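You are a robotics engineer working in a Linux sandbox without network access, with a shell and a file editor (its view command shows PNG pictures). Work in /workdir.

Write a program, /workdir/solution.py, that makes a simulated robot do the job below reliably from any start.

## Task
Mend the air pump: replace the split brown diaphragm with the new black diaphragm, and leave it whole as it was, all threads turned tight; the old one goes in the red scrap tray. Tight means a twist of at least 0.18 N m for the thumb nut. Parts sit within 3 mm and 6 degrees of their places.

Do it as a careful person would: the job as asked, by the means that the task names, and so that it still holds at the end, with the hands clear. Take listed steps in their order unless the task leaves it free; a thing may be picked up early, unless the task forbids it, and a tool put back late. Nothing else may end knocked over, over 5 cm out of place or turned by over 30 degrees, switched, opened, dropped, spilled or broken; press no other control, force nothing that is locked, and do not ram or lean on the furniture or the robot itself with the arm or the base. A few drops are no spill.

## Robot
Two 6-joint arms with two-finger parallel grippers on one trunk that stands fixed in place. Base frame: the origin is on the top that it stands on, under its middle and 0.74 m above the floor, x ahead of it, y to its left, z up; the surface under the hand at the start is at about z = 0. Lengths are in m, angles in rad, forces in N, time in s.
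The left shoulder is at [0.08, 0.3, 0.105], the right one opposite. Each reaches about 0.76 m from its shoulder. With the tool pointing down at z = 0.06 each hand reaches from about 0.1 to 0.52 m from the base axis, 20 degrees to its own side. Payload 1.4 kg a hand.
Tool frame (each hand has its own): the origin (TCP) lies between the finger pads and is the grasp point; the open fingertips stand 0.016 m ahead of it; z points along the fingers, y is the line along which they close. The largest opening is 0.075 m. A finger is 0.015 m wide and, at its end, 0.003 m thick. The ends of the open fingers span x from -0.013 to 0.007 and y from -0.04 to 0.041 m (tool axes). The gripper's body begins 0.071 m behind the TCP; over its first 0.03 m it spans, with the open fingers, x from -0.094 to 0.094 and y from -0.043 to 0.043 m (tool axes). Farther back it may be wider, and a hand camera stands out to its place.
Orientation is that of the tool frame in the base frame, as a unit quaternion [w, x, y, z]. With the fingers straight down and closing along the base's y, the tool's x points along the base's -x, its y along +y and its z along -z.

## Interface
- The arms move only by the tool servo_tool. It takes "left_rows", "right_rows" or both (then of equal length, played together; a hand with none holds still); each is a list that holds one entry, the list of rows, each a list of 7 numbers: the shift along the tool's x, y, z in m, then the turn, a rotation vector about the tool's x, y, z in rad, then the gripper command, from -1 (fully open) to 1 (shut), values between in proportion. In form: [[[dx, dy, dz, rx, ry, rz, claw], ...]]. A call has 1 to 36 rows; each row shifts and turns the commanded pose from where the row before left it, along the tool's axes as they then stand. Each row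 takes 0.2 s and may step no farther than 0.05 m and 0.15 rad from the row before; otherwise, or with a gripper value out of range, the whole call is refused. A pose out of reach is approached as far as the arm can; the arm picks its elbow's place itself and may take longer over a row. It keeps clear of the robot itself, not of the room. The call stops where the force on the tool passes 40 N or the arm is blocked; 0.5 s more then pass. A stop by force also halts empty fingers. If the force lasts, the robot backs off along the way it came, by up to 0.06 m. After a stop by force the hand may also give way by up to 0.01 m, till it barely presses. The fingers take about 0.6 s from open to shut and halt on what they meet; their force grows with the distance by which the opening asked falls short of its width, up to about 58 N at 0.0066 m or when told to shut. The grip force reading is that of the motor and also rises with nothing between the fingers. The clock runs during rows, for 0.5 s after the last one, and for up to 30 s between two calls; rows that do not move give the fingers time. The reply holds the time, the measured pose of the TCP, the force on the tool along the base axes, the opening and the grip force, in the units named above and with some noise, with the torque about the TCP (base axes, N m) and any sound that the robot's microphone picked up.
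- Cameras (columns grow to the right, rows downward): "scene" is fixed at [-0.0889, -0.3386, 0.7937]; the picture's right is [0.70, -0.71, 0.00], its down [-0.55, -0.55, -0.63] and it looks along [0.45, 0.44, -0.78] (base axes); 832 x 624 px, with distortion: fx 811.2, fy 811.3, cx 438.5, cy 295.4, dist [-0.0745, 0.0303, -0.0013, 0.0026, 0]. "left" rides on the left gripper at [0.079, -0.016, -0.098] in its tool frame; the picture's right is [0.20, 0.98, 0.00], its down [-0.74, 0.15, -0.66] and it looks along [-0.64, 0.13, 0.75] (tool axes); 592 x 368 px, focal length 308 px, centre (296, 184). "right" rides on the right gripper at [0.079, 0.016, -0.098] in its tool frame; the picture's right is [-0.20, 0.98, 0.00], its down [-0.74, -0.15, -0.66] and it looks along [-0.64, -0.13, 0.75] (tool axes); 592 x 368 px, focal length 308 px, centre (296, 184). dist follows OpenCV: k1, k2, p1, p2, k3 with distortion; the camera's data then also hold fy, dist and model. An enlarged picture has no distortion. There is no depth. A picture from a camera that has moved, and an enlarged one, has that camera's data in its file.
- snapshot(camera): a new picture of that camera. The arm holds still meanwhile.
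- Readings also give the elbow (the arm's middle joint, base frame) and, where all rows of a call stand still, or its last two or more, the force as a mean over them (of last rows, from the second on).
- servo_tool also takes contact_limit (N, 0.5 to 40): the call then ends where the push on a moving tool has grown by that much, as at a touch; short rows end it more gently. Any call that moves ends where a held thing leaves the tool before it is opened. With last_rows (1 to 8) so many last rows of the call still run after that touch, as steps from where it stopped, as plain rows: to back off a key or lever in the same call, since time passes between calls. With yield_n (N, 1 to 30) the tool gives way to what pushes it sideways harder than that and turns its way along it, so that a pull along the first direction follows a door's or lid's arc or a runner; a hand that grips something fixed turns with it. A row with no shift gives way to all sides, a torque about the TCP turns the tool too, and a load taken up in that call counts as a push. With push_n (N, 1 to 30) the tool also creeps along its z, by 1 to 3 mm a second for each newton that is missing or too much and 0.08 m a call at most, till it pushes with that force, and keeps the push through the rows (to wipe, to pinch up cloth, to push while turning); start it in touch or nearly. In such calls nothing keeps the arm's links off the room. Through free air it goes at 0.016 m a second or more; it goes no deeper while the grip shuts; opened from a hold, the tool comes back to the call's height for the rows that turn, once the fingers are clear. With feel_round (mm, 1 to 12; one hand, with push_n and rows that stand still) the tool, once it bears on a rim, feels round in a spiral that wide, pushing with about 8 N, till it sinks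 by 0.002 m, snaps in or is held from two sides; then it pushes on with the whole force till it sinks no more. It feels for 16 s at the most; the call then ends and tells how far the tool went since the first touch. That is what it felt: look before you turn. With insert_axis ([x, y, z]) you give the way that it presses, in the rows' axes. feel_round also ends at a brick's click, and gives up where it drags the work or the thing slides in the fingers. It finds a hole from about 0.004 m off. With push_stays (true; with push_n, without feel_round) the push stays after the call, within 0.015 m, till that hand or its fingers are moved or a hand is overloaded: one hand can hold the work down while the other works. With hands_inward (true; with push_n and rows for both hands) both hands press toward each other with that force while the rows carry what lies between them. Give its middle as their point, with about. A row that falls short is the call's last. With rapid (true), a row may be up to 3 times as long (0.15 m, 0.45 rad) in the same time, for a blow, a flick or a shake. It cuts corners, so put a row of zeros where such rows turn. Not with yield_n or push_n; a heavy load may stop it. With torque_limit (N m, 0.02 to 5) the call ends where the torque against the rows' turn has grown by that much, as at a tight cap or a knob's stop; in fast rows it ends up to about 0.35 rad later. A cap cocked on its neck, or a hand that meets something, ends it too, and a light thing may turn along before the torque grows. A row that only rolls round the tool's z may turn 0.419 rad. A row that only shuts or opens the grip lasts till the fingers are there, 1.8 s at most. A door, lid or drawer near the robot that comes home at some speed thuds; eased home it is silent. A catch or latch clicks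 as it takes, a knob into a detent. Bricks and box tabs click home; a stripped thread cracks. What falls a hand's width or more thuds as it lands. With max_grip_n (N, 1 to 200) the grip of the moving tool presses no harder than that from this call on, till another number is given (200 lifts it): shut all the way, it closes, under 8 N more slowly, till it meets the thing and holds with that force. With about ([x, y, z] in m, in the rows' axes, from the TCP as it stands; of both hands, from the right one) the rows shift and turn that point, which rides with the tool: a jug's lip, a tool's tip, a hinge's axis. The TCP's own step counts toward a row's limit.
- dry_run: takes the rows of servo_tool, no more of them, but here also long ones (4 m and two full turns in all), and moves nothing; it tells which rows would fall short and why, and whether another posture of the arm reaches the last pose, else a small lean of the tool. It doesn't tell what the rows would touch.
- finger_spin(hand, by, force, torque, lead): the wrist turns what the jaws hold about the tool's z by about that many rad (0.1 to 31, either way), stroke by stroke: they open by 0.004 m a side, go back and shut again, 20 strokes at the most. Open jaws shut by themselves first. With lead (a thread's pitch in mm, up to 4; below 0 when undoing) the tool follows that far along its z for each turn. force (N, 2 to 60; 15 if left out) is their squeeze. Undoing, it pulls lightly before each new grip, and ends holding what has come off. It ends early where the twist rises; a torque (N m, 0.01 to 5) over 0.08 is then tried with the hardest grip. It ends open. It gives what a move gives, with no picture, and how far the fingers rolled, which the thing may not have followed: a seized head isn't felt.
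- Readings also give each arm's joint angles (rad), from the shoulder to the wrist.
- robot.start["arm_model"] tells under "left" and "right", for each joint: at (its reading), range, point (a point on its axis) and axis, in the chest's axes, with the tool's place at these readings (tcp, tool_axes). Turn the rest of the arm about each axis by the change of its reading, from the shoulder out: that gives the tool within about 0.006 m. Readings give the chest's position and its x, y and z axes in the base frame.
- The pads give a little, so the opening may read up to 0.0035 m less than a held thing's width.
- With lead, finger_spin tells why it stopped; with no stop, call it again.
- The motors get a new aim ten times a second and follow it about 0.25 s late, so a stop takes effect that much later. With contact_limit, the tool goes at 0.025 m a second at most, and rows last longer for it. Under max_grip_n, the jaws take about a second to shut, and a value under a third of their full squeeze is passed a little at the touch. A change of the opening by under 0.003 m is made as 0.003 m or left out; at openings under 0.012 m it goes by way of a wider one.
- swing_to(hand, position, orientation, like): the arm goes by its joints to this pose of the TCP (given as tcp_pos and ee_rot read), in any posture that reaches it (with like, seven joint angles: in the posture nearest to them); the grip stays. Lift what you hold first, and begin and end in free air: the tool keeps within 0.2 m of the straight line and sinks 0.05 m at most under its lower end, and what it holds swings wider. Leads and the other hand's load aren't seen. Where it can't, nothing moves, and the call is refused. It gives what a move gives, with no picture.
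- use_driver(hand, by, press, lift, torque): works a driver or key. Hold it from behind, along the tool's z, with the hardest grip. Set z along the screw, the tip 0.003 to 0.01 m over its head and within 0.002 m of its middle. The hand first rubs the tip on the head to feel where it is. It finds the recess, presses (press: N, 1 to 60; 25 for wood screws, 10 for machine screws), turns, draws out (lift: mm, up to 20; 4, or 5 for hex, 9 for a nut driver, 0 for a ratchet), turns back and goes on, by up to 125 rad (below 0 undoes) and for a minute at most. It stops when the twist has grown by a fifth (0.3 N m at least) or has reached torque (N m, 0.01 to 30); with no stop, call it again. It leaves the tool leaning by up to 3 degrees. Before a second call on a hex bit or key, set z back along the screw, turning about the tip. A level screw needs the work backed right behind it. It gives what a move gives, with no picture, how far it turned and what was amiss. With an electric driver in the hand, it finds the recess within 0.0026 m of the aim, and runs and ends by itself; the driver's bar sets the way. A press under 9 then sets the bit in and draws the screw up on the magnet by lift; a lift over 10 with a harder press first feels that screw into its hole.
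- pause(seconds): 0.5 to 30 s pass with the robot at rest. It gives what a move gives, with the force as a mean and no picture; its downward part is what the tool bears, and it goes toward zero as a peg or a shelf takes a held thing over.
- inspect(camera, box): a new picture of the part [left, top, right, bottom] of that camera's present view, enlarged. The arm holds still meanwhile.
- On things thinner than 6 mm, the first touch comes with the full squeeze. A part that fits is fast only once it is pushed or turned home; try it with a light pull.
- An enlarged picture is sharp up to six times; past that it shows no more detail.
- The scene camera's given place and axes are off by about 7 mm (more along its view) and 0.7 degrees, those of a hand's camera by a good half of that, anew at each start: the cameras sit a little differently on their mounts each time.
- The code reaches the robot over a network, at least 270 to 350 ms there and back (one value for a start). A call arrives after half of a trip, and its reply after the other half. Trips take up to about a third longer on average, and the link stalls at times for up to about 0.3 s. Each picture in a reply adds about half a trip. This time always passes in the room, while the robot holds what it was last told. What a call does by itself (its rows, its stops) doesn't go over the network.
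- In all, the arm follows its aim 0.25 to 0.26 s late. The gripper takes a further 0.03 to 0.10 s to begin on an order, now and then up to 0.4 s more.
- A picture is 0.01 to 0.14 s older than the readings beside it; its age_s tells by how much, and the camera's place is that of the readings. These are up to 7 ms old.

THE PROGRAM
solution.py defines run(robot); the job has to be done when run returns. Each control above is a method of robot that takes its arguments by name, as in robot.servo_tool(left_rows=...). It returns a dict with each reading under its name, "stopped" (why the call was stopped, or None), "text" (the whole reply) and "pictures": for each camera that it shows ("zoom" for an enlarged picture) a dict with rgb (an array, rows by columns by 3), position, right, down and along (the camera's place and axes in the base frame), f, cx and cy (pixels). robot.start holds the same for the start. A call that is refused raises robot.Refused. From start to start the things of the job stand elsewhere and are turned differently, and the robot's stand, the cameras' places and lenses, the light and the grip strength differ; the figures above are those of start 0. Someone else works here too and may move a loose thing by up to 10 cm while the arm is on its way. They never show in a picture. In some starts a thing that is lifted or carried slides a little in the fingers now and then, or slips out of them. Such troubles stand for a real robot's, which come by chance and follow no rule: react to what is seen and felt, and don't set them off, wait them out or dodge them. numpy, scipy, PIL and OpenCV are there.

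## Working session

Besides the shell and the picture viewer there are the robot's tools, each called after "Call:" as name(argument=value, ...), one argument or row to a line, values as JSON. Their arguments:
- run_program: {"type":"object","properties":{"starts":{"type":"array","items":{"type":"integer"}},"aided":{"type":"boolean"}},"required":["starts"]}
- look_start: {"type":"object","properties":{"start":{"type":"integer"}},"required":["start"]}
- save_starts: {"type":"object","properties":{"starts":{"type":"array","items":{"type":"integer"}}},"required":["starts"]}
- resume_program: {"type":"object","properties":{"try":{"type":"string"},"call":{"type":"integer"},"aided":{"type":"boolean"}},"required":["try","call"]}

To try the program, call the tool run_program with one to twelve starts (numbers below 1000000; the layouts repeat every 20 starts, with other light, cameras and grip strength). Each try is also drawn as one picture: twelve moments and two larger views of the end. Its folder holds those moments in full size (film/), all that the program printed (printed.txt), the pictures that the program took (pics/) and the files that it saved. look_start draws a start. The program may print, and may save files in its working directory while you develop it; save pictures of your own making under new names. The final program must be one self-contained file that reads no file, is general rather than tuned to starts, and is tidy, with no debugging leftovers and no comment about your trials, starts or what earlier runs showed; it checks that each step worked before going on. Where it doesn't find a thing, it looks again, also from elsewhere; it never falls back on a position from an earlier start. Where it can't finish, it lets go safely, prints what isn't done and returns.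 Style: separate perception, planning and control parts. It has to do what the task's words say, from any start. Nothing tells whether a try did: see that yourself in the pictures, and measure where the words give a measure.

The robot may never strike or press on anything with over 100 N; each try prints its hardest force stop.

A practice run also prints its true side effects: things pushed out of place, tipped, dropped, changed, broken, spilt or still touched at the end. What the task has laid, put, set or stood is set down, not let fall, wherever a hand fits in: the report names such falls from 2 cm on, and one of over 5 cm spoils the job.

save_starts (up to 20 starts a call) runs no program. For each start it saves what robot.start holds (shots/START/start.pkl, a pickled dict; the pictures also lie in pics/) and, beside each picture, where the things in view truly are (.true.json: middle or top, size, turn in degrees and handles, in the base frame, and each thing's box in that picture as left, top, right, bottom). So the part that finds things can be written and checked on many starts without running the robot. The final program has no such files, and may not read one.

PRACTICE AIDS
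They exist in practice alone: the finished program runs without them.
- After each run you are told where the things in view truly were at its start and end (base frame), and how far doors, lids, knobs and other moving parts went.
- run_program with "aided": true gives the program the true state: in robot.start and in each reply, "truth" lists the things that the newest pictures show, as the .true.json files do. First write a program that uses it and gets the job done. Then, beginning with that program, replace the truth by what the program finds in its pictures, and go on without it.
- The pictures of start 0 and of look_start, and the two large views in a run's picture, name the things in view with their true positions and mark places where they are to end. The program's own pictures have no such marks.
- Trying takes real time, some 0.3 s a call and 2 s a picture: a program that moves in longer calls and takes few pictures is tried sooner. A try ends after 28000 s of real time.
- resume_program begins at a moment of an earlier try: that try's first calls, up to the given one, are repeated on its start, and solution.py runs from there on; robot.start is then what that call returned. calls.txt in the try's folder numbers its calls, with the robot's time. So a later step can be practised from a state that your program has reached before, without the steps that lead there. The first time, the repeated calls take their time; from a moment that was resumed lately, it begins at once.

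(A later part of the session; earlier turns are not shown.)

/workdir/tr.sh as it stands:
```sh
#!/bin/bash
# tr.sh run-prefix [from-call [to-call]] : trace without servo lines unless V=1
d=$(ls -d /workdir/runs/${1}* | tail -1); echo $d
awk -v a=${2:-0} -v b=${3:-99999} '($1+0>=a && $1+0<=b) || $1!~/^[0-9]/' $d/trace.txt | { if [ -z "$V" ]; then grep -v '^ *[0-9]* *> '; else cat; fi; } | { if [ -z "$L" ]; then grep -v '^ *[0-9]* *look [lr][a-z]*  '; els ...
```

```bash
cd /workdir && V=1 L=1 ./tr.sh 072_start139 322 399 | grep -v leads | cut -c1-190 | head -120; cat src/47_two.py
```

```text
/workdir/runs/072_start139
 322 > r 6r [330.7 -210.4 97.6] F [0.3 -0.1 -0.5] Mz -0.02 gap 17.4 
 323 look right [322.8 -218.1 94.5] [-31.6 6. -0.4] innov [0.7 -0.2 -0.5 0. -0.1 0.] load [0.8 0.1 32.7]
 323 held lever gap17.4 [15.7 -0. 16.6] L0.85 S0.88 n133 [0.3 0.2 0.7 0.] | slip L0.85 S0.87 n131 [0.5 0.2 0.3 0.4]
 323 reach_for right -> reach c1.1 (255.9,-292.0,9.0) y-27.6 t0.0 tool[-27.7 0.6 0.4] 
 323 set_down right reach c1.1 (255.9,-292.0,9.0) y-27.6 t0.0 tool[-27.7 0.6 0.4] 0.025
 324 > r 12r [279.5 -302. 59.4] F [0.3 0.4 1.4] Mz 0.0 gap 17.4 
 325 look right [271.2 -298. 53.3] [-27.6 0.3 1.] innov [-0.7 -0.1 -0.7 0. 0.3 0.2] load [-0.8 -95.6 -10.8]
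 325 held lever gap17.4 [15.7 -0. 16.6] L0.76 S0.70 n104 [0.4 0.1 2.3 -1.3] | slip L0.83 S0.81 n118 [0.6 0.1 2.9 -3.7]
 326 > r 2r [278.1 -304.9 37.3] F [0.2 1. 2.] Mz -0.05 gap 17.4 
 327 > r 2r [278.1 -304.6 33.1] F [-0.2 -0.5 2.7] Mz 0.01 gap 17.4 
 328 > r 1r [277.9 -304.7 31.7] F [-0.6 -0.6 1.2] Mz -0.01 gap 34.6 
 329 > r 3r [276.4 -305.1 57.6] F [-3.6 0. -2.6] Mz 0.04 gap 34.6 
 330 look right [270.2 -300.8 54.5] [-27.1 2. 0.3] innov [1.6 -0.7 0.9 0.1 -0.3 0.]
 330 confirm lever L0.62 S0.86 n165 v1.00 (256.3,-293.3,9.0) y-27.1 t0.0 d [0.5 -1.3 0.4]
 330 === STEP 9 put the old diaphragm in the scrap tray | real 776s cpu 61s sim 590s
 330 pull_off 
 331 > r 15r [213.3 -487.5 196.2] F [0.7 0. 0.6] Mz 0.04 gap 34.6 
 332 > l 1r [283.1 298.5 176.9] F [0.1 -0.1 -0.6] Mz -0.02 gap 43.9 
 333 > r 1r [213.4 -487.6 196.3] F [0.6 -0.3 1.2] Mz 0.03 gap 44.5 
 334 > dry every row is in reach
 334 fits_both hold left [12. 13. 22.] [-23.9 -16.1 -52.3] transfer right c1.0 reach c0.0 (299.6,-204.1,31.0) y163.9 t0.0 tool[163.9 20. -0.] -> True 
 334 hold_down hold left [12. 13. 22.] [-23.9 -16.1 -52.3]
 335 > l 1r max_grip_n=10 [283.1 298.4 176.9] F [0.2 0.8 0.] Mz 0.02 gap 0.0 
 336 > l 24r [344. -193.2 107.2] F [3.2 -2.3 0.7] Mz 0.0 gap 0.0 
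 337 look left [343.3 -187.9 96.6] [-23.5 -18.2 -51.3] innov [13.7 3.9 -3.5 0.1 -2. 0.7]
 338 > l 4r [332.3 -197. 72.3] F [-0.3 0.3 0.9] Mz 0.0 gap 0.0 
 339 look left [332.1 -191.6 61.2] [-23.9 -15.9 -52.3] innov [0.9 0.7 -0.4 -0.1 0.1 -0.2]
 340 > l 2r [330.7 -198.6 60.8] F [1.2 -0.7 0.4] Mz 0.01 gap 0.0 
 341 look left [330.9 -193.2 49.2] [-23.9 -16. -52.4] innov [0.4 0.2 -0.6 0. -0. 0.1]
 342 > l 1r [330. -198.4 58.] F [1. 0.2 0.2] Mz 0.01 gap 0.0 
 343 > l 3r [329.6 -198.8 54.8] F [-0.7 1.5 0.4] Mz 0.0 gap 0.0 
 344 > l 7r [329.8 -198.8 52.8] F [-0.1 0. 5.5] Mz -0.01 gap 0.0 
 344 approach right old diaphragm (295.3,-202.9,49.4) y-16.1 t160.0
 345 > r 36r [331. -240.4 182.] F [0.6 1.4 -1.8] Mz -0.04 gap 44.5 
 346 > r 11r [289.1 -180. 121.9] F [-2.3 2.5 1.4] Mz -0.43 gap 44.5 
 347 look right [295.5 -208.8 97.1] [158.5 20.6 -1.5] innov [-1.2 -1.3 -0.4 0.1 -0.1 0.1]
 347 confirm pump L0.87 S0.68 n273 v0.74 (310.3,-210.4,9.0) y-31.5 t0.0 d [0.4 -0.1 -0.3]
 347 seated old diaphragm L0.99 S0.70 n70 [-0. -0.2 2.1 0.2 0.4 -0.]
 348 > r 3r [286. -182.3 98.1] F [-4.2 3.2 0.3] Mz -0.87 gap 44.5 
 349 > r 1r [285.5 -182.4 96.4] F [-4.4 2.5 -0.4] Mz -0.85 gap 44.5 ['right hand out of reach, approached as far as the arm can: row 1 (row 1: joint 6 at its end (1 is at
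 350 > r 1r [285.4 -181.9 96.3] F [-4.1 2.8 -0.7] Mz -0.88 gap 44.5 ['right hand out of reach, approached as far as the arm can: row 1 (row 1: joint 6 at its end (1 is at
 351 > r 1r [284.8 -179. 96.1] F [-2.1 4.1 1.1] Mz -0.94 gap 44.5 ['right hand out of reach, approached as far as the arm can: row 1 (row 1: joint 6 at its end (1 is at t
 351 !!! Trouble: the right hand does not get to its place (it falls short).
 351 === STEP 10 put the old diaphragm in the scrap tray | real 862s cpu 75s sim 646s
 351 make_safe 
 352 > l 7r [328.7 -199.8 54.8] F [-1.5 1.6 0.6] Mz -0.02 gap 0.0 
 353 > r 6r [293.9 -171.8 109.1] F [-3.8 4.6 -0.7] Mz -0.91 gap 44.5 ['right hand out of reach, approached as far as the arm can: row 3 (row 3: joint 6 at its end (1 is a
 354 > l 7r [328.4 -198.4 109.] F [-2.6 2.1 -1.3] Mz 0.0 gap 0.0 
 354 pull_off 
 354 !!! Trouble: there is no clear way for the right hand.
 354 === STEP 11 put the old diaphragm in the scrap tray | real 871s cpu 75s sim 652s
 354 make_safe 
 355 > r 4r [302.7 -164.3 123.3] F [-4.2 1.1 -0.6] Mz -0.79 gap 44.5 ['right hand out of reach, approached as far as the arm can: row 3 (row 3: joint 6 at its end (1 is a
 356 > l 2r [327.7 -198. 117.9] F [0.6 0.5 -1.3] Mz 0.0 gap 0.0 
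 356 pull_off 
 356 !!! Trouble: there is no clear way for the right hand.
 356 === STEP 12 put the old diaphragm in the scrap tray | real 874s cpu 75s sim 655s
 356 make_safe 
 357 > r 2r [309.9 -157.7 134.9] F [-3.4 -1.1 -1.3] Mz -0.62 gap 44.5 
 357 pull_off 
 358 > r 36r [282.9 -466.8 207.5] F [-0.5 1.8 -3.7] Mz 0.02 gap 44.5 
 359 > r 6r [261.7 -488.9 217.8] F [0.6 -0.1 0.1] Mz 0.02 gap 44.5 
 360 > r 6r [210.5 -488.9 197.] F [1.8 -0.1 2.3] Mz -0.02 gap 44.5 
 361 > l 24r [281.4 296.1 179.5] F [0.8 0.1 -0.8] Mz 0.0 gap 0.0 
 362 > l 1r [281.1 296.3 179.3] F [1.3 -0.4 -0.1] Mz 0.05 gap 44.5 
 363 > r 1r [210.4 -488.8 196.9] F [1.2 -0.6 1.] Mz 0.03 gap 44.5 
 364 > dry every row is in reach
 364 fits_both hold left [-33. 18. 22.] [34.8 -16.1 -52.3] transfer right c0.5 reach c0.0 (300.0,-204.3,33.1) y-76.5 t0.4 tool[-76.5 10.4 -0.2] -> True 
 364 hold_down hold left [-33. 18. 22.] [34.8 -16.1 -52.3]
 365 > l 1r max_grip_n=10 [280. 296.1 178.8] F [0.5 0.2 0.3] Mz 0.0 gap 0.0 
 366 > l 19r [284.7 -175.7 109.4] F [1.7 -2.2 2.6] Mz 0.04 gap 0.0 
 367 look left [281.9 -170.5 94.7] [34.4 -16.1 -53.1] innov [-2.3 -0.7 -0.4 -0.4 -0.6 -0.4]
 367 confirm pump L0.81 S0.67 n410 v0.92 (309.0,-210.0,9.0) y-31.2 t0.0 d [-1.3 0.4 0.3]
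 368 > l 3r [284.3 -172.5 76.4] F [-1.8 1.6 0.7] Mz 0.0 gap 0.0 
 369 look left [281.9 -167.2 62.1] [34.8 -16. -52.3] innov [0.4 -0.2 -0.2 -0.2 -0. -0.1]
 369 confirm pump L0.82 S0.61 n397 v0.99 (308.8,-210.0,9.0) y-31.2 t0.0 d [-0.2 0.1 -0.1]
 370 > l 2r [281.1 -174.2 62.9] F [1.2 -1. -0.1] Mz -0.01 gap 0.0 
 371 look left [280.4 -167.6 49.] [35. -15.9 -52.4] innov [0.4 0.5 -0.3 -0.1 0.1 0.1]
 372 > l 1r [281.3 -174.1 60.3] F [-1.1 1.5 1.5] Mz 0.02 gap 0.0 
 373 > l 3r [282.4 -175.2 57.3] F [-0.7 0.2 0.9] Mz 0.02 gap 0.0 
 374 > l 9r [282.1 -174.4 55.] F [-1. 1.4 5.3] Mz 0.03 gap 0.0 
 374 approach right old diaphragm (299.1,-206.1,51.6) y103.7 t169.6
 375 > r 20r [310. -204. 109.9] F [-0.7 -0.4 1.2] Mz 0.08 gap 44.5 
 376 look right [302.7 -208.6 100.9] [-76.9 10.2 0.4] innov [1.7 -0.8 0.1 -0.1 -0. -0.1]
 376 confirm pump L0.70 S0.67 n327 v0.71 (310.3,-210.2,9.0) y-31.2 t0.0 d [1.4 -0.2 0.]
 376 seated old diaphragm L0.98 S0.69 n70 [0. -0. 2.2 -0.2 -0.1 -0.]
 377 > r 3r [308.7 -201.4 83.1] F [0.5 -0.1 1.4] Mz -0.01 gap 44.5 
 378 look right [301.3 -206.6 74.4] [-76.4 10.4 -0.1] innov [0.5 -0.3 0.2 -0. 0. 0.]
 378 confirm pump L0.76 S0.71 n349 v0.68 (310.3,-210.3,9.0) y-31.2 t0.0 d [0. -0. -0.]
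 378 seated old diaphragm L0.97 S0.74 n83 [-0. -0.1 1.5 -0.2 -0. -0.]
 379 > r 2r [309.1 -200.7 59.6] F [-0.2 -0.9 0.7] Mz -0.04 gap 44.5 
 380 look right [301.9 -206.5 50.9] [-76.3 10.4 -0.3] innov [0.7 -0.5 -0. 0.1 -0. 0.]
 380 confirm pump L0.66 S0.68 n341 v0.61 (310.2,-210.3,9.0) y-31.2 t0.0 d [-0. -0. 0.1]
 380 seated old diaphragm L0.97 S0.68 n85 [0. -0.1 1.4 -0.1 0.2 0.]
 381 > r 1r max_grip_n=45 [307.9 -200. 58.3] F [0.7 -1. -1.] Mz -0.02 gap 26.3 
 382 > l 9r [279.9 -173.6 51.8] F [-0.3 1.8 12.4] Mz -0.01 gap 0.0 
 383 > r 5r [309. -199.4 59.1] F [0.5 -1.1 -5.1] Mz 0.04 gap 26.3 
 384 > l 7r [278.4 -173.5 50.2] F [-0.6 1.9 13.1] Mz -0.02 gap 0.0 
 385 > r 3r [309.4 -199.5 59.4] F [-0.4 -0.5 -6.2] Mz 0.0 gap 26.3 
 386 > l 10r [276.6 -171.3 42.8] F [-0.5 1.3 18.6] Mz 0.0 gap 0.0 
 387 > r 3r [309.6 -199.6 59.8] F [-1.8 -0.7 -8.9] Mz -0.02 gap 26.3 
 388 > l 9r [282.1 -181.4 55.6] F [-5.6 14.9 12.2] Mz -0.08 gap 0.0 stopped in row 9 (left hand): the arm was blocked (hand on something outside); the commanded pose is n
 389 > r 3r [308.6 -200.1 59.1] F [0.9 -0.3 -1.7] Mz 0.03 gap 26.3 ['stops so far: 1']
 390 > l 7r [280.9 -182.1 55.1] F [-0.5 0.3 5.3] Mz 0.04 gap 0.0 ['stops so far: 1']
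 391 > r 3r [308.9 -199.2 63.1] F [0.6 -0.6 -1.5] Mz 0.01 gap 26.3 ['heard: pop', 'stops so far: 1']
 392 > l 1r [280.9 -182.1 55.1] F [-1.1 1.2 5.1] Mz 0.05 gap 0.0 ['stops so far: 1']
 393 > r 7r [305.8 -202.1 57.8] F [2.1 0.5 5.8] Mz 0.03 gap 26.3 ['stops so far: 1']
 394 > l 36r [294.7 -178.1 282.2] F [0.3 -0.9 -1.7] Mz 0.0 gap 0.0 ['stops so far: 1']
 395 > l 2r [294.5 -178.2 282.1] F [-0.6 0.2 -1.3] Mz 0.03 gap 0.0 ['stops so far: 1']
 396 > r 4r [297.9 -206.7 87.9] F [0.6 0.8 -1.3] Mz 0.01 gap 26.3 ['stops so far: 1']
 397 > r 2r [306.8 -201.5 101.5] F [-0.8 0.2 -2.7] Mz -0.01 gap 26.3 ['stops so far: 1']
 397 !!! Trouble: there is no clear way for the right hand.
 397 === STEP 13 put the old diaphragm in the scrap tray | real 1050s cpu 91s sim 756s
 397 make_safe 
 398 > r 2r [308.9 -201.2 119.7] F [-2.5 -0.8 -1.8] Mz -0.03 gap 26.3 ['stops so far: 1']
 398 fetch old diaphragm
 398 reach_for right -> reach c0.5 (257.0,-415.8,16.0) y62.8 t0.0 tool[62.9 10.3 -0.4] 
 398 set_down right reach c0.5 (257.0,-415.8,16.0) y62.8 t0.0 tool[62.9 10.3 -0.4] 0.03
 398 !!! Trouble: there is no clear way for the right hand.


# ======================================================================================
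# Planning: turning a nut, and holding the pump down while the other hand pulls
# ======================================================================================

@dataclass
class Strokes:
    """A grasp on a nut, and the headings between which the hand can turn it."""
    cost: float
    arm: Arm
    grasp: np.ndarray
    low: float
    high: float

    def tool(self, pose, heading):
        return flat(*pose[:3, 3], heading) @ inv(self.grasp)

    def heading(self, tool):
        middle = (self.low + self.high) / 2
        return middle + wrap(yaw_of(tool @ self.grasp) - middle)


def plan_strokes(arms, nut, bench, obstacles, current):
    seat, plans = bench.pump.pose @ nut.seat, []
    for arm, lean in product(arms, np.array([0, 4, 8, 12, 17, 22]) * DEG):
        body, grasp = gripper(arm.side, int((nut.kind.width + PLAY) / MM)), grasp_of(nut.kind.pinch, lean)

        def serves(heading):
            tool = flat(*seat[:3, 3], heading) @ inv(grasp)
            return min(arm.room(tool), arm.room(raised(tool, 0.025))) > 0 and headroom(body, tool, obstacles) > -1 * MM

        headings = arm.azimuth(seat[:3, 3]) + np.arange(-100, 101, 10) * DEG
        run = max((list(run) for good, run in groupby(headings, serves) if good), key=len, default=[])
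        if len(run) > 8:
            cost = lean / (10 * DEG) + (21 - len(run)) / 4 + 0.4 * (arm is not current)
            plans.append(Strokes(cost, arm, grasp, run[0], run[-1]))
    if not plans:
        raise Trouble(f"no hand can turn the {nut.name}")
    return min(plans, key=lambda plan: plan.cost)


PRESS_SPOTS = (12, 0, 22), (12, -13, 22), (12, 13, 22), (37, 0, 34), (-33, -18, 22), (-33, 18, 22)
PUMP_WEIGHT = 5.0


@dataclass
class Hold:
    """Shut fingertips on the chassis at a spot, given in the pump's frame."""
    arm: Arm
    spot: np.ndarray
    tool: np.ndarray

    @property
    def cost(self):
        return self.press_for(16) / 4 + np.arccos(-self.tool[2, 2]) / (30 * DEG)

    @cached_property
    def solid(self):
        return Solid(placed(gripper(self.arm.side, 0).shapes, self.tool), 0.012)

    def press_for(self, pull):
        """The force that keeps the chassis from tipping over any of its edges under a pull at the boss."""
        edges = np.array([(1, 0, 78), (-1, 0, 78), (0, 1, 28), (0, -1, 28)])
        boss, spot = (edges[:, 2] - edges[:, :2] @ xy for xy in ((-12, 0), self.spot[:2] / MM))
        return ((pull * boss - PUMP_WEIGHT * edges[:, 2]) / spot).max()


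def holds(arm, pump, obstacles):
    body, tips = gripper(arm.side, 0), np.array([(x, y, 16) for x in (-4.5, 5.5) for y in (-3, 3)]) * MM
    for spot, turn, lean, roll in product(np.array(PRESS_SPOTS) * MM, range(-60, 61, 20), (30, 42, 54, 66),
                                          (-105, -70, -35, 0, 35, 70, 105)):
        point = apply(pump, spot)
        R = pointing_down(ZERO, arm.azimuth(point) + turn * DEG, lean * DEG)[:3, :3] @ rot(UP * roll * DEG)
        corners = tips @ R.T
        tool = frame(R, point - np.r_[corners[:, :2].mean(0), corners[:, 2].min()])
        if apply(tool, body.points)[:, 2].min() > 0.02 and min(arm.room(tool), arm.room(raised(tool, 0.05))) > 0.05:
            if headroom(body, raised(tool, 4 * MM), obstacles) > 2.5 * MM:
                yield Hold(arm, spot, tool)


def pulls(arm, bench, obstacles):
    """The grasps on the old diaphragm; those with which it cannot go straight to the tray cost more."""
    part, tray = bench.old, tray_goal(bench, bench.old)
    body = gripper(arm.side, int((part.kind.width + PLAY) / MM))
    for lean in 0, 10, -10, 20, -20, 30:
        grasp = grasp_of(part.kind.pinch, lean * DEG)
        detour = choose(arm, part, grasp, tray, bench.board, obstacles) is None
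        for spun in spins(part, bench.pose_of(part)):
            tool = spun @ inv(grasp)
            if min(arm.room(tool), arm.room(raised(tool, 0.05))) > 0.03 and headroom(body, tool, obstacles) > 0:
                yield Transfer(awkwardness(arm, tool, bench.board) + 1.5 * detour, arm, grasp, Reach(0, spun, tool))


def plan_pulls(arms, bench):
    """Pairs of a hold on the chassis and a grasp on the old diaphragm that leave each other room, the best first."""
    part, pairs, ranked = bench.old, [], []
    for puller, holder in (arms, arms[::-1]):
        grasps = list(pulls(puller, bench, surroundings(bench, arms, part)))
        if grasps:
            pairs += product(holds(holder, bench.pump.pose, surroundings(bench, arms)), grasps)
    for hold, pull in sorted(pairs, key=lambda pair: pair[0].cost + pair[1].cost):
        cost, body = hold.cost + pull.cost, gripper(pull.arm.side, int((part.kind.width + PLAY) / MM))
        while ranked and ranked[0][0] < cost:
            yield ranked.pop(0)[1:]
        if norm(apply(hold.tool, (-0.03, 0, -0.09)) - apply(pull.pick.tool, (-0.03, 0, -0.09))) > 0.11:
            room = AMPLE
            for dz in (0, 0.02, 0.04):
                room = min(room, headroom(body, raised(pull.pick.tool, dz), [hold.solid])) if room > 4 * MM else room
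            if room > 4 * MM:
                insort(ranked, (cost + max(0, 0.014 - room) / (4 * MM), hold, pull), key=lambda entry: entry[0])
    yield from (entry[1:] for entry in ranked)
```

```bash
cd /workdir; ls; wc -l src/*
```

```text
all.sh
build.sh
cb.py
ck
cv_b.py
dev
e.py
e1.py
e2.py
e3.py
e4.py
eng.py
ev.py
exp.py
hs.py
kin.py
ld.py
lg.py
lib0.py
lib1.py
lint.py
mc
mc.py
mg.py
mont.py
mres.py
mv.py
nuty.py
off.py
pics
pr.sh
rect.py
res.sh
runs
sb.pkl
sb.py
sb_leads.pkl
sb_search.pkl
shots
solution.py
src
st.sh
start0
sub.py
summ.py
sv.py
t1.py
t10.py
t11.py
t110.py
t111.py
t12.py
t120.py
t121.py
t122.py
t123.py
t13.py
t130.py
t131.py
t14.py
t140.py
t141.py
t142.py
t143.py
t144.py
t145.py
t146.py
t147.py
t148.py
t149.py
t15.py
t150.py
t151.py
t16.py
t17.py
t18.py
t19.py
t2.py
t20.py
t21.py
t22.py
t23.py
t24.py
t25.py
t26.py
t27.py
t28.py
t29.py
t3.py
t30.py
t31.py
t32.py
t33.py
t34.py
t35.py
t36.py
t37.py
t4.py
t40.py
t41.py
t42.py
t43.py
t5.py
t50.py
t51.py
t52.py
t6.py
t60.py
t61.py
t62.py
t63.py
t64.py
t65.py
t66.py
t67.py
t68.py
t69.py
t7.py
t70.py
t8.py
t9.py
tot.py
tot2.py
tr.sh
tw.py
tws.sh
v
vis0.py
vis1.py
   124 src/00_head.py
   233 src/10_view.py
   168 src/20_shapes.py
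    38 src/22_board.py
    43 src/25_fingers.py
   188 src/30_parts.py
   329 src/32_find.py
   146 src/40_kin.py
   105 src/42_clear.py
   251 src/45_plan.py
   112 src/47_two.py
   190 src/50_hand.py
   163 src/55_station.py
   263 src/57_skills.py
   344 src/60_job.py
  2697 total
```

```bash
cd /workdir; cat src/60_job.py
```

```text
# ======================================================================================
# Control: the job
# ======================================================================================

PITCH = 1 * MM
THREAD = 6 * MM  # how far a nut goes up before it is free
TIGHT = 0.23  # the twist asked for, 0.18 N m, with a margin for the doubt in the readings


@dataclass
class Step:
    """Something that is to be done, and the part that is handled in it."""
    name: str
    action: partial
    part: Part = None


class Job(Handling):

    def __init__(self, robot):
        super().__init__(robot)
        self.undone, self.tests_stood, self.checked, self.troubled = {}, Counter(), False, False
        self.idle_twists = {hand: [0.07] for hand in self.hands}

    def steps(self):
        """What is left to do, in its order, as things now stand."""
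        bench, steps = self.bench, []

        def add(name, action, part):
            steps.append(Step(name.format(part.name), partial(action, part), part))

        for hand in sorted(self.hands, key=lambda hand: len(hand.mishaps)):
            if not hand.calibrated:
                steps.append(Step(f"find the board with the {hand.side} hand", partial(self.calibrate, hand)))
        steps += [Step(f"find the {part.name}", partial(self.find, part)) for part in bench.parts if part.lost]
        for part in self.lying(bench.old, bench.pump, bench.tray):
            if not is_upright(part.pose) or part.astray and touches_something(bench, part):
                add("stand the {} in a free place", self.park, part)
        unfitted = list(dropwhile(is_seated, [bench.new, bench.lever, bench.cover]))
        for part in bench.nuts + unfitted[:0:-1] if unfitted else []:
            if part.sits is not None:
                add("take off the {}", self.take_off, part)
        old = bench.old
        if old.sits is not None or old.astray or self.holder(old) or not lies_in_tray(bench, old):
            add("put the {} in the scrap tray", self.scrap, old)
        for part in unfitted:
            add("fit the {}", self.fit_diaphragm if part is bench.new else self.put_back, part)
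        for count, name in enumerate(("screw on and tighten the {}", "make sure that the {} is tight")):
            for nut in bench.nuts:
                if unfitted or self.tests_stood[nut] <= count:
                    add(name, self.fit_nut, nut)
        return steps + [Step("check the work", partial(self.inspect))] * (not self.checked)

    def take_off(self, part):
        if part.kind is NUT:
            self.unscrew(part)
        elif part is self.bench.lever:
            self.look_inside()
        self.park(part)

    def strokes(self, nut, clockwise):
        """Stands the open fingers round the nut, ready for a stroke, over and over; yields the hand and its plan."""
        bench = self.bench
        plan = plan_strokes(self.hands, nut, bench, self.obstacles(nut), self.current)
        hand, start = plan.arm, plan.high if clockwise else plan.low
        self.use(hand)
        if norm(apply(hand.pose @ plan.grasp, ZERO) - bench.pose_of(nut)[:3, 3]) > 0.01:
            tools = [plan.tool(bench.pose_of(nut), heading) for heading in np.linspace(plan.low, plan.high, 9)]
            self.approach(hand, nut, min(tools, key=lambda tool: awkwardness(hand, tool, bench.board)))
        else:
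            hand.move(plan.tool(bench.pose_of(nut), np.clip(plan.heading(hand.pose), plan.low, plan.high)))
        while True:
            views = self.views(hand)
            hand.turn(bench.pose_of(nut)[:3, 3], start - plan.heading(hand.pose))
            hand.move(plan.tool(bench.pose_of(nut), start), 2 * MM)
            self.measure(views + self.views(hand), nut)
            tool = plan.tool(bench.pose_of(nut), start)
            if norm(difference(hand.pose, tool)[:3]) > 1.2 * MM:
                hand.move(tool, 1.5 * MM)
            yield hand, plan
            hand.open(nut.kind.width + PLAY)

    def unscrew(self, nut):
        stiff = nut not in self.undone
        self.tests_stood.clear()
        for hand, plan in islice(self.strokes(nut, clockwise=False), 45):
            pivot, span = self.bench.pose_of(nut)[:3, 3], plan.high - plan.low
            self.grip(hand, nut, 58 if stiff else nut.kind.grip)
            if stiff:
                self.twist(hand, pivot, np.arange(1, 6) * 8 * DEG, 14)
                span = plan.high - plan.heading(hand.pose)
            stiff = bool(hand.turn(pivot, span, PITCH * span / (2 * np.pi), torque_limit=0.2))
            self.undone[nut] = self.undone.get(nut, 0.0) + PITCH * span / (2 * np.pi) * (not stiff)
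            if not stiff and self.undone[nut] > THREAD + 0.1 * MM and lift_of(nut) > THREAD - 2 * MM:
                if self.lift_nut(hand, nut):
                    return
        raise Trouble(f"the {nut.name} does not come off")

    def lift_nut(self, hand, nut):
        """Draws the nut off its stud, unless the pump comes up with it."""
        bench, start, sits = self.bench, hand.pose, nut.sits
        position = (bench.pump.pose @ nut.seat)[:3, 3] + UP * THREAD
        self.take(hand, nut, flat(*position, yaw_of(start) + np.pi))
        hand.move(raised(start, 9 * MM), step=3 * MM)
        view = self.check_hold(hand)[0]
        if pump_stays_down(view, bench, nut, 9 * MM):
            hand.move(raised(start, 0.018))
            return True
        hand.move(start, step=3 * MM)
        hand.load, nut.sits = None, sits
        return False

    def twist(self, hand, pivot, angles, press, enough=np.inf):
        """Turns the gripped nut slowly while pressing the pump down; returns the greatest twist felt three times.

        It ends early when the twist is enough, or drops because something slips.
        """
        start, point, felt = hand.pose, apply(inv(hand.pose), pivot), [0.0] * 3
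        hand.exert(-press * UP, point)
        for angle in angles:
            hand.exert(-press * UP, point, hand.error.read(about(pivot, UP * angle) @ start))
            torque = -np.sign(angle) * hand.reading("wrist_torque")[2]
            insort(felt, torque)
            if felt[-3] > enough or torque < felt[-2] - 0.1:
                break
        hand.relax()
        return felt[-3]

    def look_inside(self):
        """With the cover off it shows which end of the pump is which."""
        bench = self.bench
        judge = Likeness(self.views_of(bench.pump), bench.pump, bench)
        sighting = best_of(Sighting(judge, bench.pump.pose @ flat(yaw=yaw)) for yaw in (0, np.pi))
        if sighting is None:
            raise Lost(bench.pump)
        bench.pump.place(sighting.pose)
        self.measure(judge.views, bench.lever)

    def fits_both(self, hold, pull):
        """Asks the robot whether the two arms get to these poses, one after the other, without meeting."""
        ways = hold.arm.way_to(hold.tool), pull.arm.way_to(pull.pick.tool)
        rows = {f"{hold.arm.side}_rows": [ways[0] + hold.arm.still(len(ways[1]))],
                f"{pull.arm.side}_rows": [pull.arm.still(len(ways[0])) + ways[1]]}
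        return "short" not in self.robot.dry_run(**rows)["text"]

    def hold_down(self, hold):
        hand, pump = hold.arm, self.bench.pump
        relation = inv(pump.pose) @ hold.tool
        hand.shut(10)
        self.travel(hand, raised(hold.tool, 0.05))
        for height in (0.018, 5 * MM):
            self.glance(hand, pump)
            hand.move(raised(pump.pose @ relation, height), 2 * MM)
        hand.look(self.bench.board)
        hand.move(raised(pump.pose @ relation, 3 * MM), 1.5 * MM)
        hand.sink(5 * MM, 2 * MM)
        hand.exert(-5 * UP, UP * FINGERTIP)

    def pull_off(self):
        """One hand holds the chassis down while the other pulls the diaphragm off its boss."""
        bench, old = self.bench, self.bench.old
        self.rest_both()
        for hand in self.hands:
            hand.open(old.kind.width + PLAY)
        pairs = islice(plan_pulls(self.hands, bench), 80)
        hold, pull = next((pair for pair in pairs if self.fits_both(*pair)), (None, None))
        if hold is None:
            raise Trouble("the two hands find no room at the pump")
        holder, puller = hold.arm, pull.arm
        spin, before = inv(bench.pose_of(old)) @ pull.pick.pose, bench.pump.pose
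        self.hold_down(hold)
        self.current = puller
        self.approach(puller, old, bench.pump.pose @ inv(before) @ pull.pick.tool)
        puller.heard = holder.heard = ""
        self.grip(puller, old, 45)
        pose, start, held = bench.pose_of(old) @ spin, puller.read, holder.read
        for force in range(6, 27, 2):
            holder.exert(-np.clip(hold.press_for(force) + 5, 10, 28) * UP, UP * FINGERTIP, held)
            puller.exert(force * UP, UP * 10 * MM, start)
            rise = puller.read[2, 3] - start[2, 3]
            risen, popped = rise > 8 * MM, rise > 2 * MM and puller.heard == "pop"
            if popped or risen:
                break
        holder.send(holder.still())
        if not (popped or risen and holder.read[2, 3] < held[2, 3] + 1 * MM):
            puller.exert(at=start)
            raise Trouble("the old diaphragm does not come off")
        old.pose = puller.pose @ inv(puller.error.true(start)) @ pose
        self.take(puller, old, old.pose)
        puller.relax()
        holder.relax()
        puller.move(raised(puller.error.true(start), 0.045))
        self.rest(puller)
        holder.move(raised(holder.pose, 0.03))
        self.rest(holder)
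        holder.open(OPEN)

    def scrap(self, old):
        if old.sits is not None:
            self.pull_off()
        hand, reach, rise = self.fetch(old, tray_goal)
        self.set_down(hand, reach, rise)
        self.confirm(self.views(hand), old)

    def push_home(self, hand, part):
        """Presses on the diaphragm, ever harder, till it snaps on."""
        start, hand.heard = hand.read, ""
        point = apply(inv(hand.pose), part.pose[:3, 3])
        for force in range(8, 31, 3):
            hand.exert(-force * UP, point, start)
            if hand.heard == "snap" or start[2, 3] - hand.read[2, 3] > 7 * MM:
                break
        hand.relax()

    def fit_diaphragm(self, new):
        if new.sits is None:
            hand, reach, _ = self.fetch(new, seat_goal)
            self.engage(hand, new, reach)
        elif plan := self.plan(new, lambda hand, grasp: seat_goal(self.bench, new)):
            hand = self.seize(new, plan)
        else:
            raise Trouble("no hand gets at the new diaphragm")
        hand.shut(50)
        self.push_home(hand, new)
        self.let_go(hand, new)

    def put_back(self, part):
        hand, reach, _ = self.fetch(part, seat_goal)
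        goal = self.engage(hand, part, reach)
        hand.sink(part.pose[2, 3] - goal[2, 3] + 2 * MM, 2 * MM)
        self.let_go(hand, part)

    def start_nut(self, nut):
        hand, reach, _ = self.fetch(nut, seat_goal)
        self.engage(hand, nut, reach)
        hand.open(nut.kind.width + PLAY)
        nut.sits, nut.astray = raised(nut.seat, THREAD), False

    def fit_nut(self, nut):
        """Screws a nut down till it stands a test twist; if it gives way, the other one is to be tested again."""
        bench, snug, press, lift = self.bench, self.tests_stood[nut] > 0, 18, THREAD
        if nut.sits is None:
            self.start_nut(nut)
        for hand, plan in islice(self.strokes(nut, clockwise=True), 45):
            pivot, span, lift = bench.pose_of(nut)[:3, 3], plan.high - plan.low, min(lift, lift_of(nut))
            if snug and lift < THREAD / 2:
                self.grip(hand, nut, 58)
                friction = np.median(self.idle_twists[hand])
                twist = self.twist(hand, pivot, -np.arange(2, 10) * 3 * DEG, press, friction + TIGHT) - friction
                if twist > TIGHT:
                    self.tests_stood[nut] += 1
                    hand.open(nut.kind.width + PLAY)
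                    return hand.move(raised(hand.pose, 0.025))
                snug, press = twist > 0.08, min(press + 2, 22)
            else:
                self.grip(hand, nut, nut.kind.grip)
                snug = bool(hand.turn(pivot, -span, -PITCH * span / (2 * np.pi), torque_limit=0.15))
                if not snug and lift > THREAD / 3:
                    self.idle_twists[hand].append(hand.reading("wrist_torque")[2])
            self.tests_stood &= Counter(other for other in bench.nuts if other is not nut)
        raise Trouble(f"the {nut.name} does not get tight")

    def inspect(self):
        """Looks once more at all that has been put in place; what is amiss comes back among the steps."""
        bench = self.bench
        for part in (*bench.nuts, bench.cover, bench.tray, bench.old):
            self.measure(self.views_of(part), part)
        for nut in bench.nuts:
            if not is_seated(nut):
                del self.tests_stood[nut]
        self.checked = True

    def make_safe(self):
        """After trouble: takes all force off the work, lets go of what cannot be carried and lifts the hands clear."""
        for hand in self.hands:
            hand.relax()
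        for hand in sorted(self.hands, key=lambda hand: hand is not self.current):
            if hand.claw == 1 and not hand.load and hand.gap > 6 * MM:
                hand.open(hand.gap + PLAY)
            clear = lifted(hand, hand.body, hand.pose, CRUISE)
            if clear is not None and clear[2, 3] > hand.pose[2, 3] + 5 * MM:
                hand.send(hand.rows_along([between(hand.pose, clear, 0.01, 0.1)]))
        self.troubled = False

    def attempt(self, action):
        """Whether an action has worked; what has gone wrong in it is noted."""
        try:
            if self.troubled:
                self.make_safe()
            action()
        except (Trouble, self.robot.Refused) as trouble:
            print(f"Trouble: {trouble}.")
            self.troubled, self.checked = True, False
            if self.current:
                self.current.mishaps.append(self.current.pose)
            if isinstance(trouble, Lost):
                self.forget(trouble.part)
                del self.tests_stood[trouble.part]
        return not self.troubled

    def park_loads(self, kept=None):
        for hand in self.hands:
            if hand.load not in (None, kept):
                self.park(hand.load)

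    def do(self, step):
        if step.part:
            self.park_loads(step.part)
        step.action()

    def work(self):
        """Takes the next step, over and over, till none is left or one has been tried too often.

        A loose part that has given trouble is looked for anew.
        """
        tries = Counter()
        while (steps := self.steps()) and tries[steps[0].name] < 10:
            tries[steps[0].name] += 1
            if not self.attempt(partial(self.do, steps[0])) and steps[0].part in self.lying():
                self.forget(steps[0].part)

    def lower_loads(self):
        """Sets down whatever is still held, right where the hand is."""
        for hand in self.hands:
            if hand.load:
                down = between(hand.pose, raised(hand.pose, -apply(hand.pose, hand.body.points)[:, 2].min()), 4 * MM, 1)
                hand.send(hand.rows_along([down]), contact_limit=5)
                hand.open(OPEN)
                self.make_safe()

    def finish(self):
        """Leaves the hands empty and clear of the work."""
        for action in (self.park_loads, self.lower_loads, self.rest_both):
            any(self.attempt(action) for _ in range(3))


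def run(robot):
    job = Job(robot)
    job.work()
    undone = [step.name for step in job.steps()]
    job.finish()
    print(f"Not done: {'; '.join(undone)}." if undone else "The pump is mended.")
```

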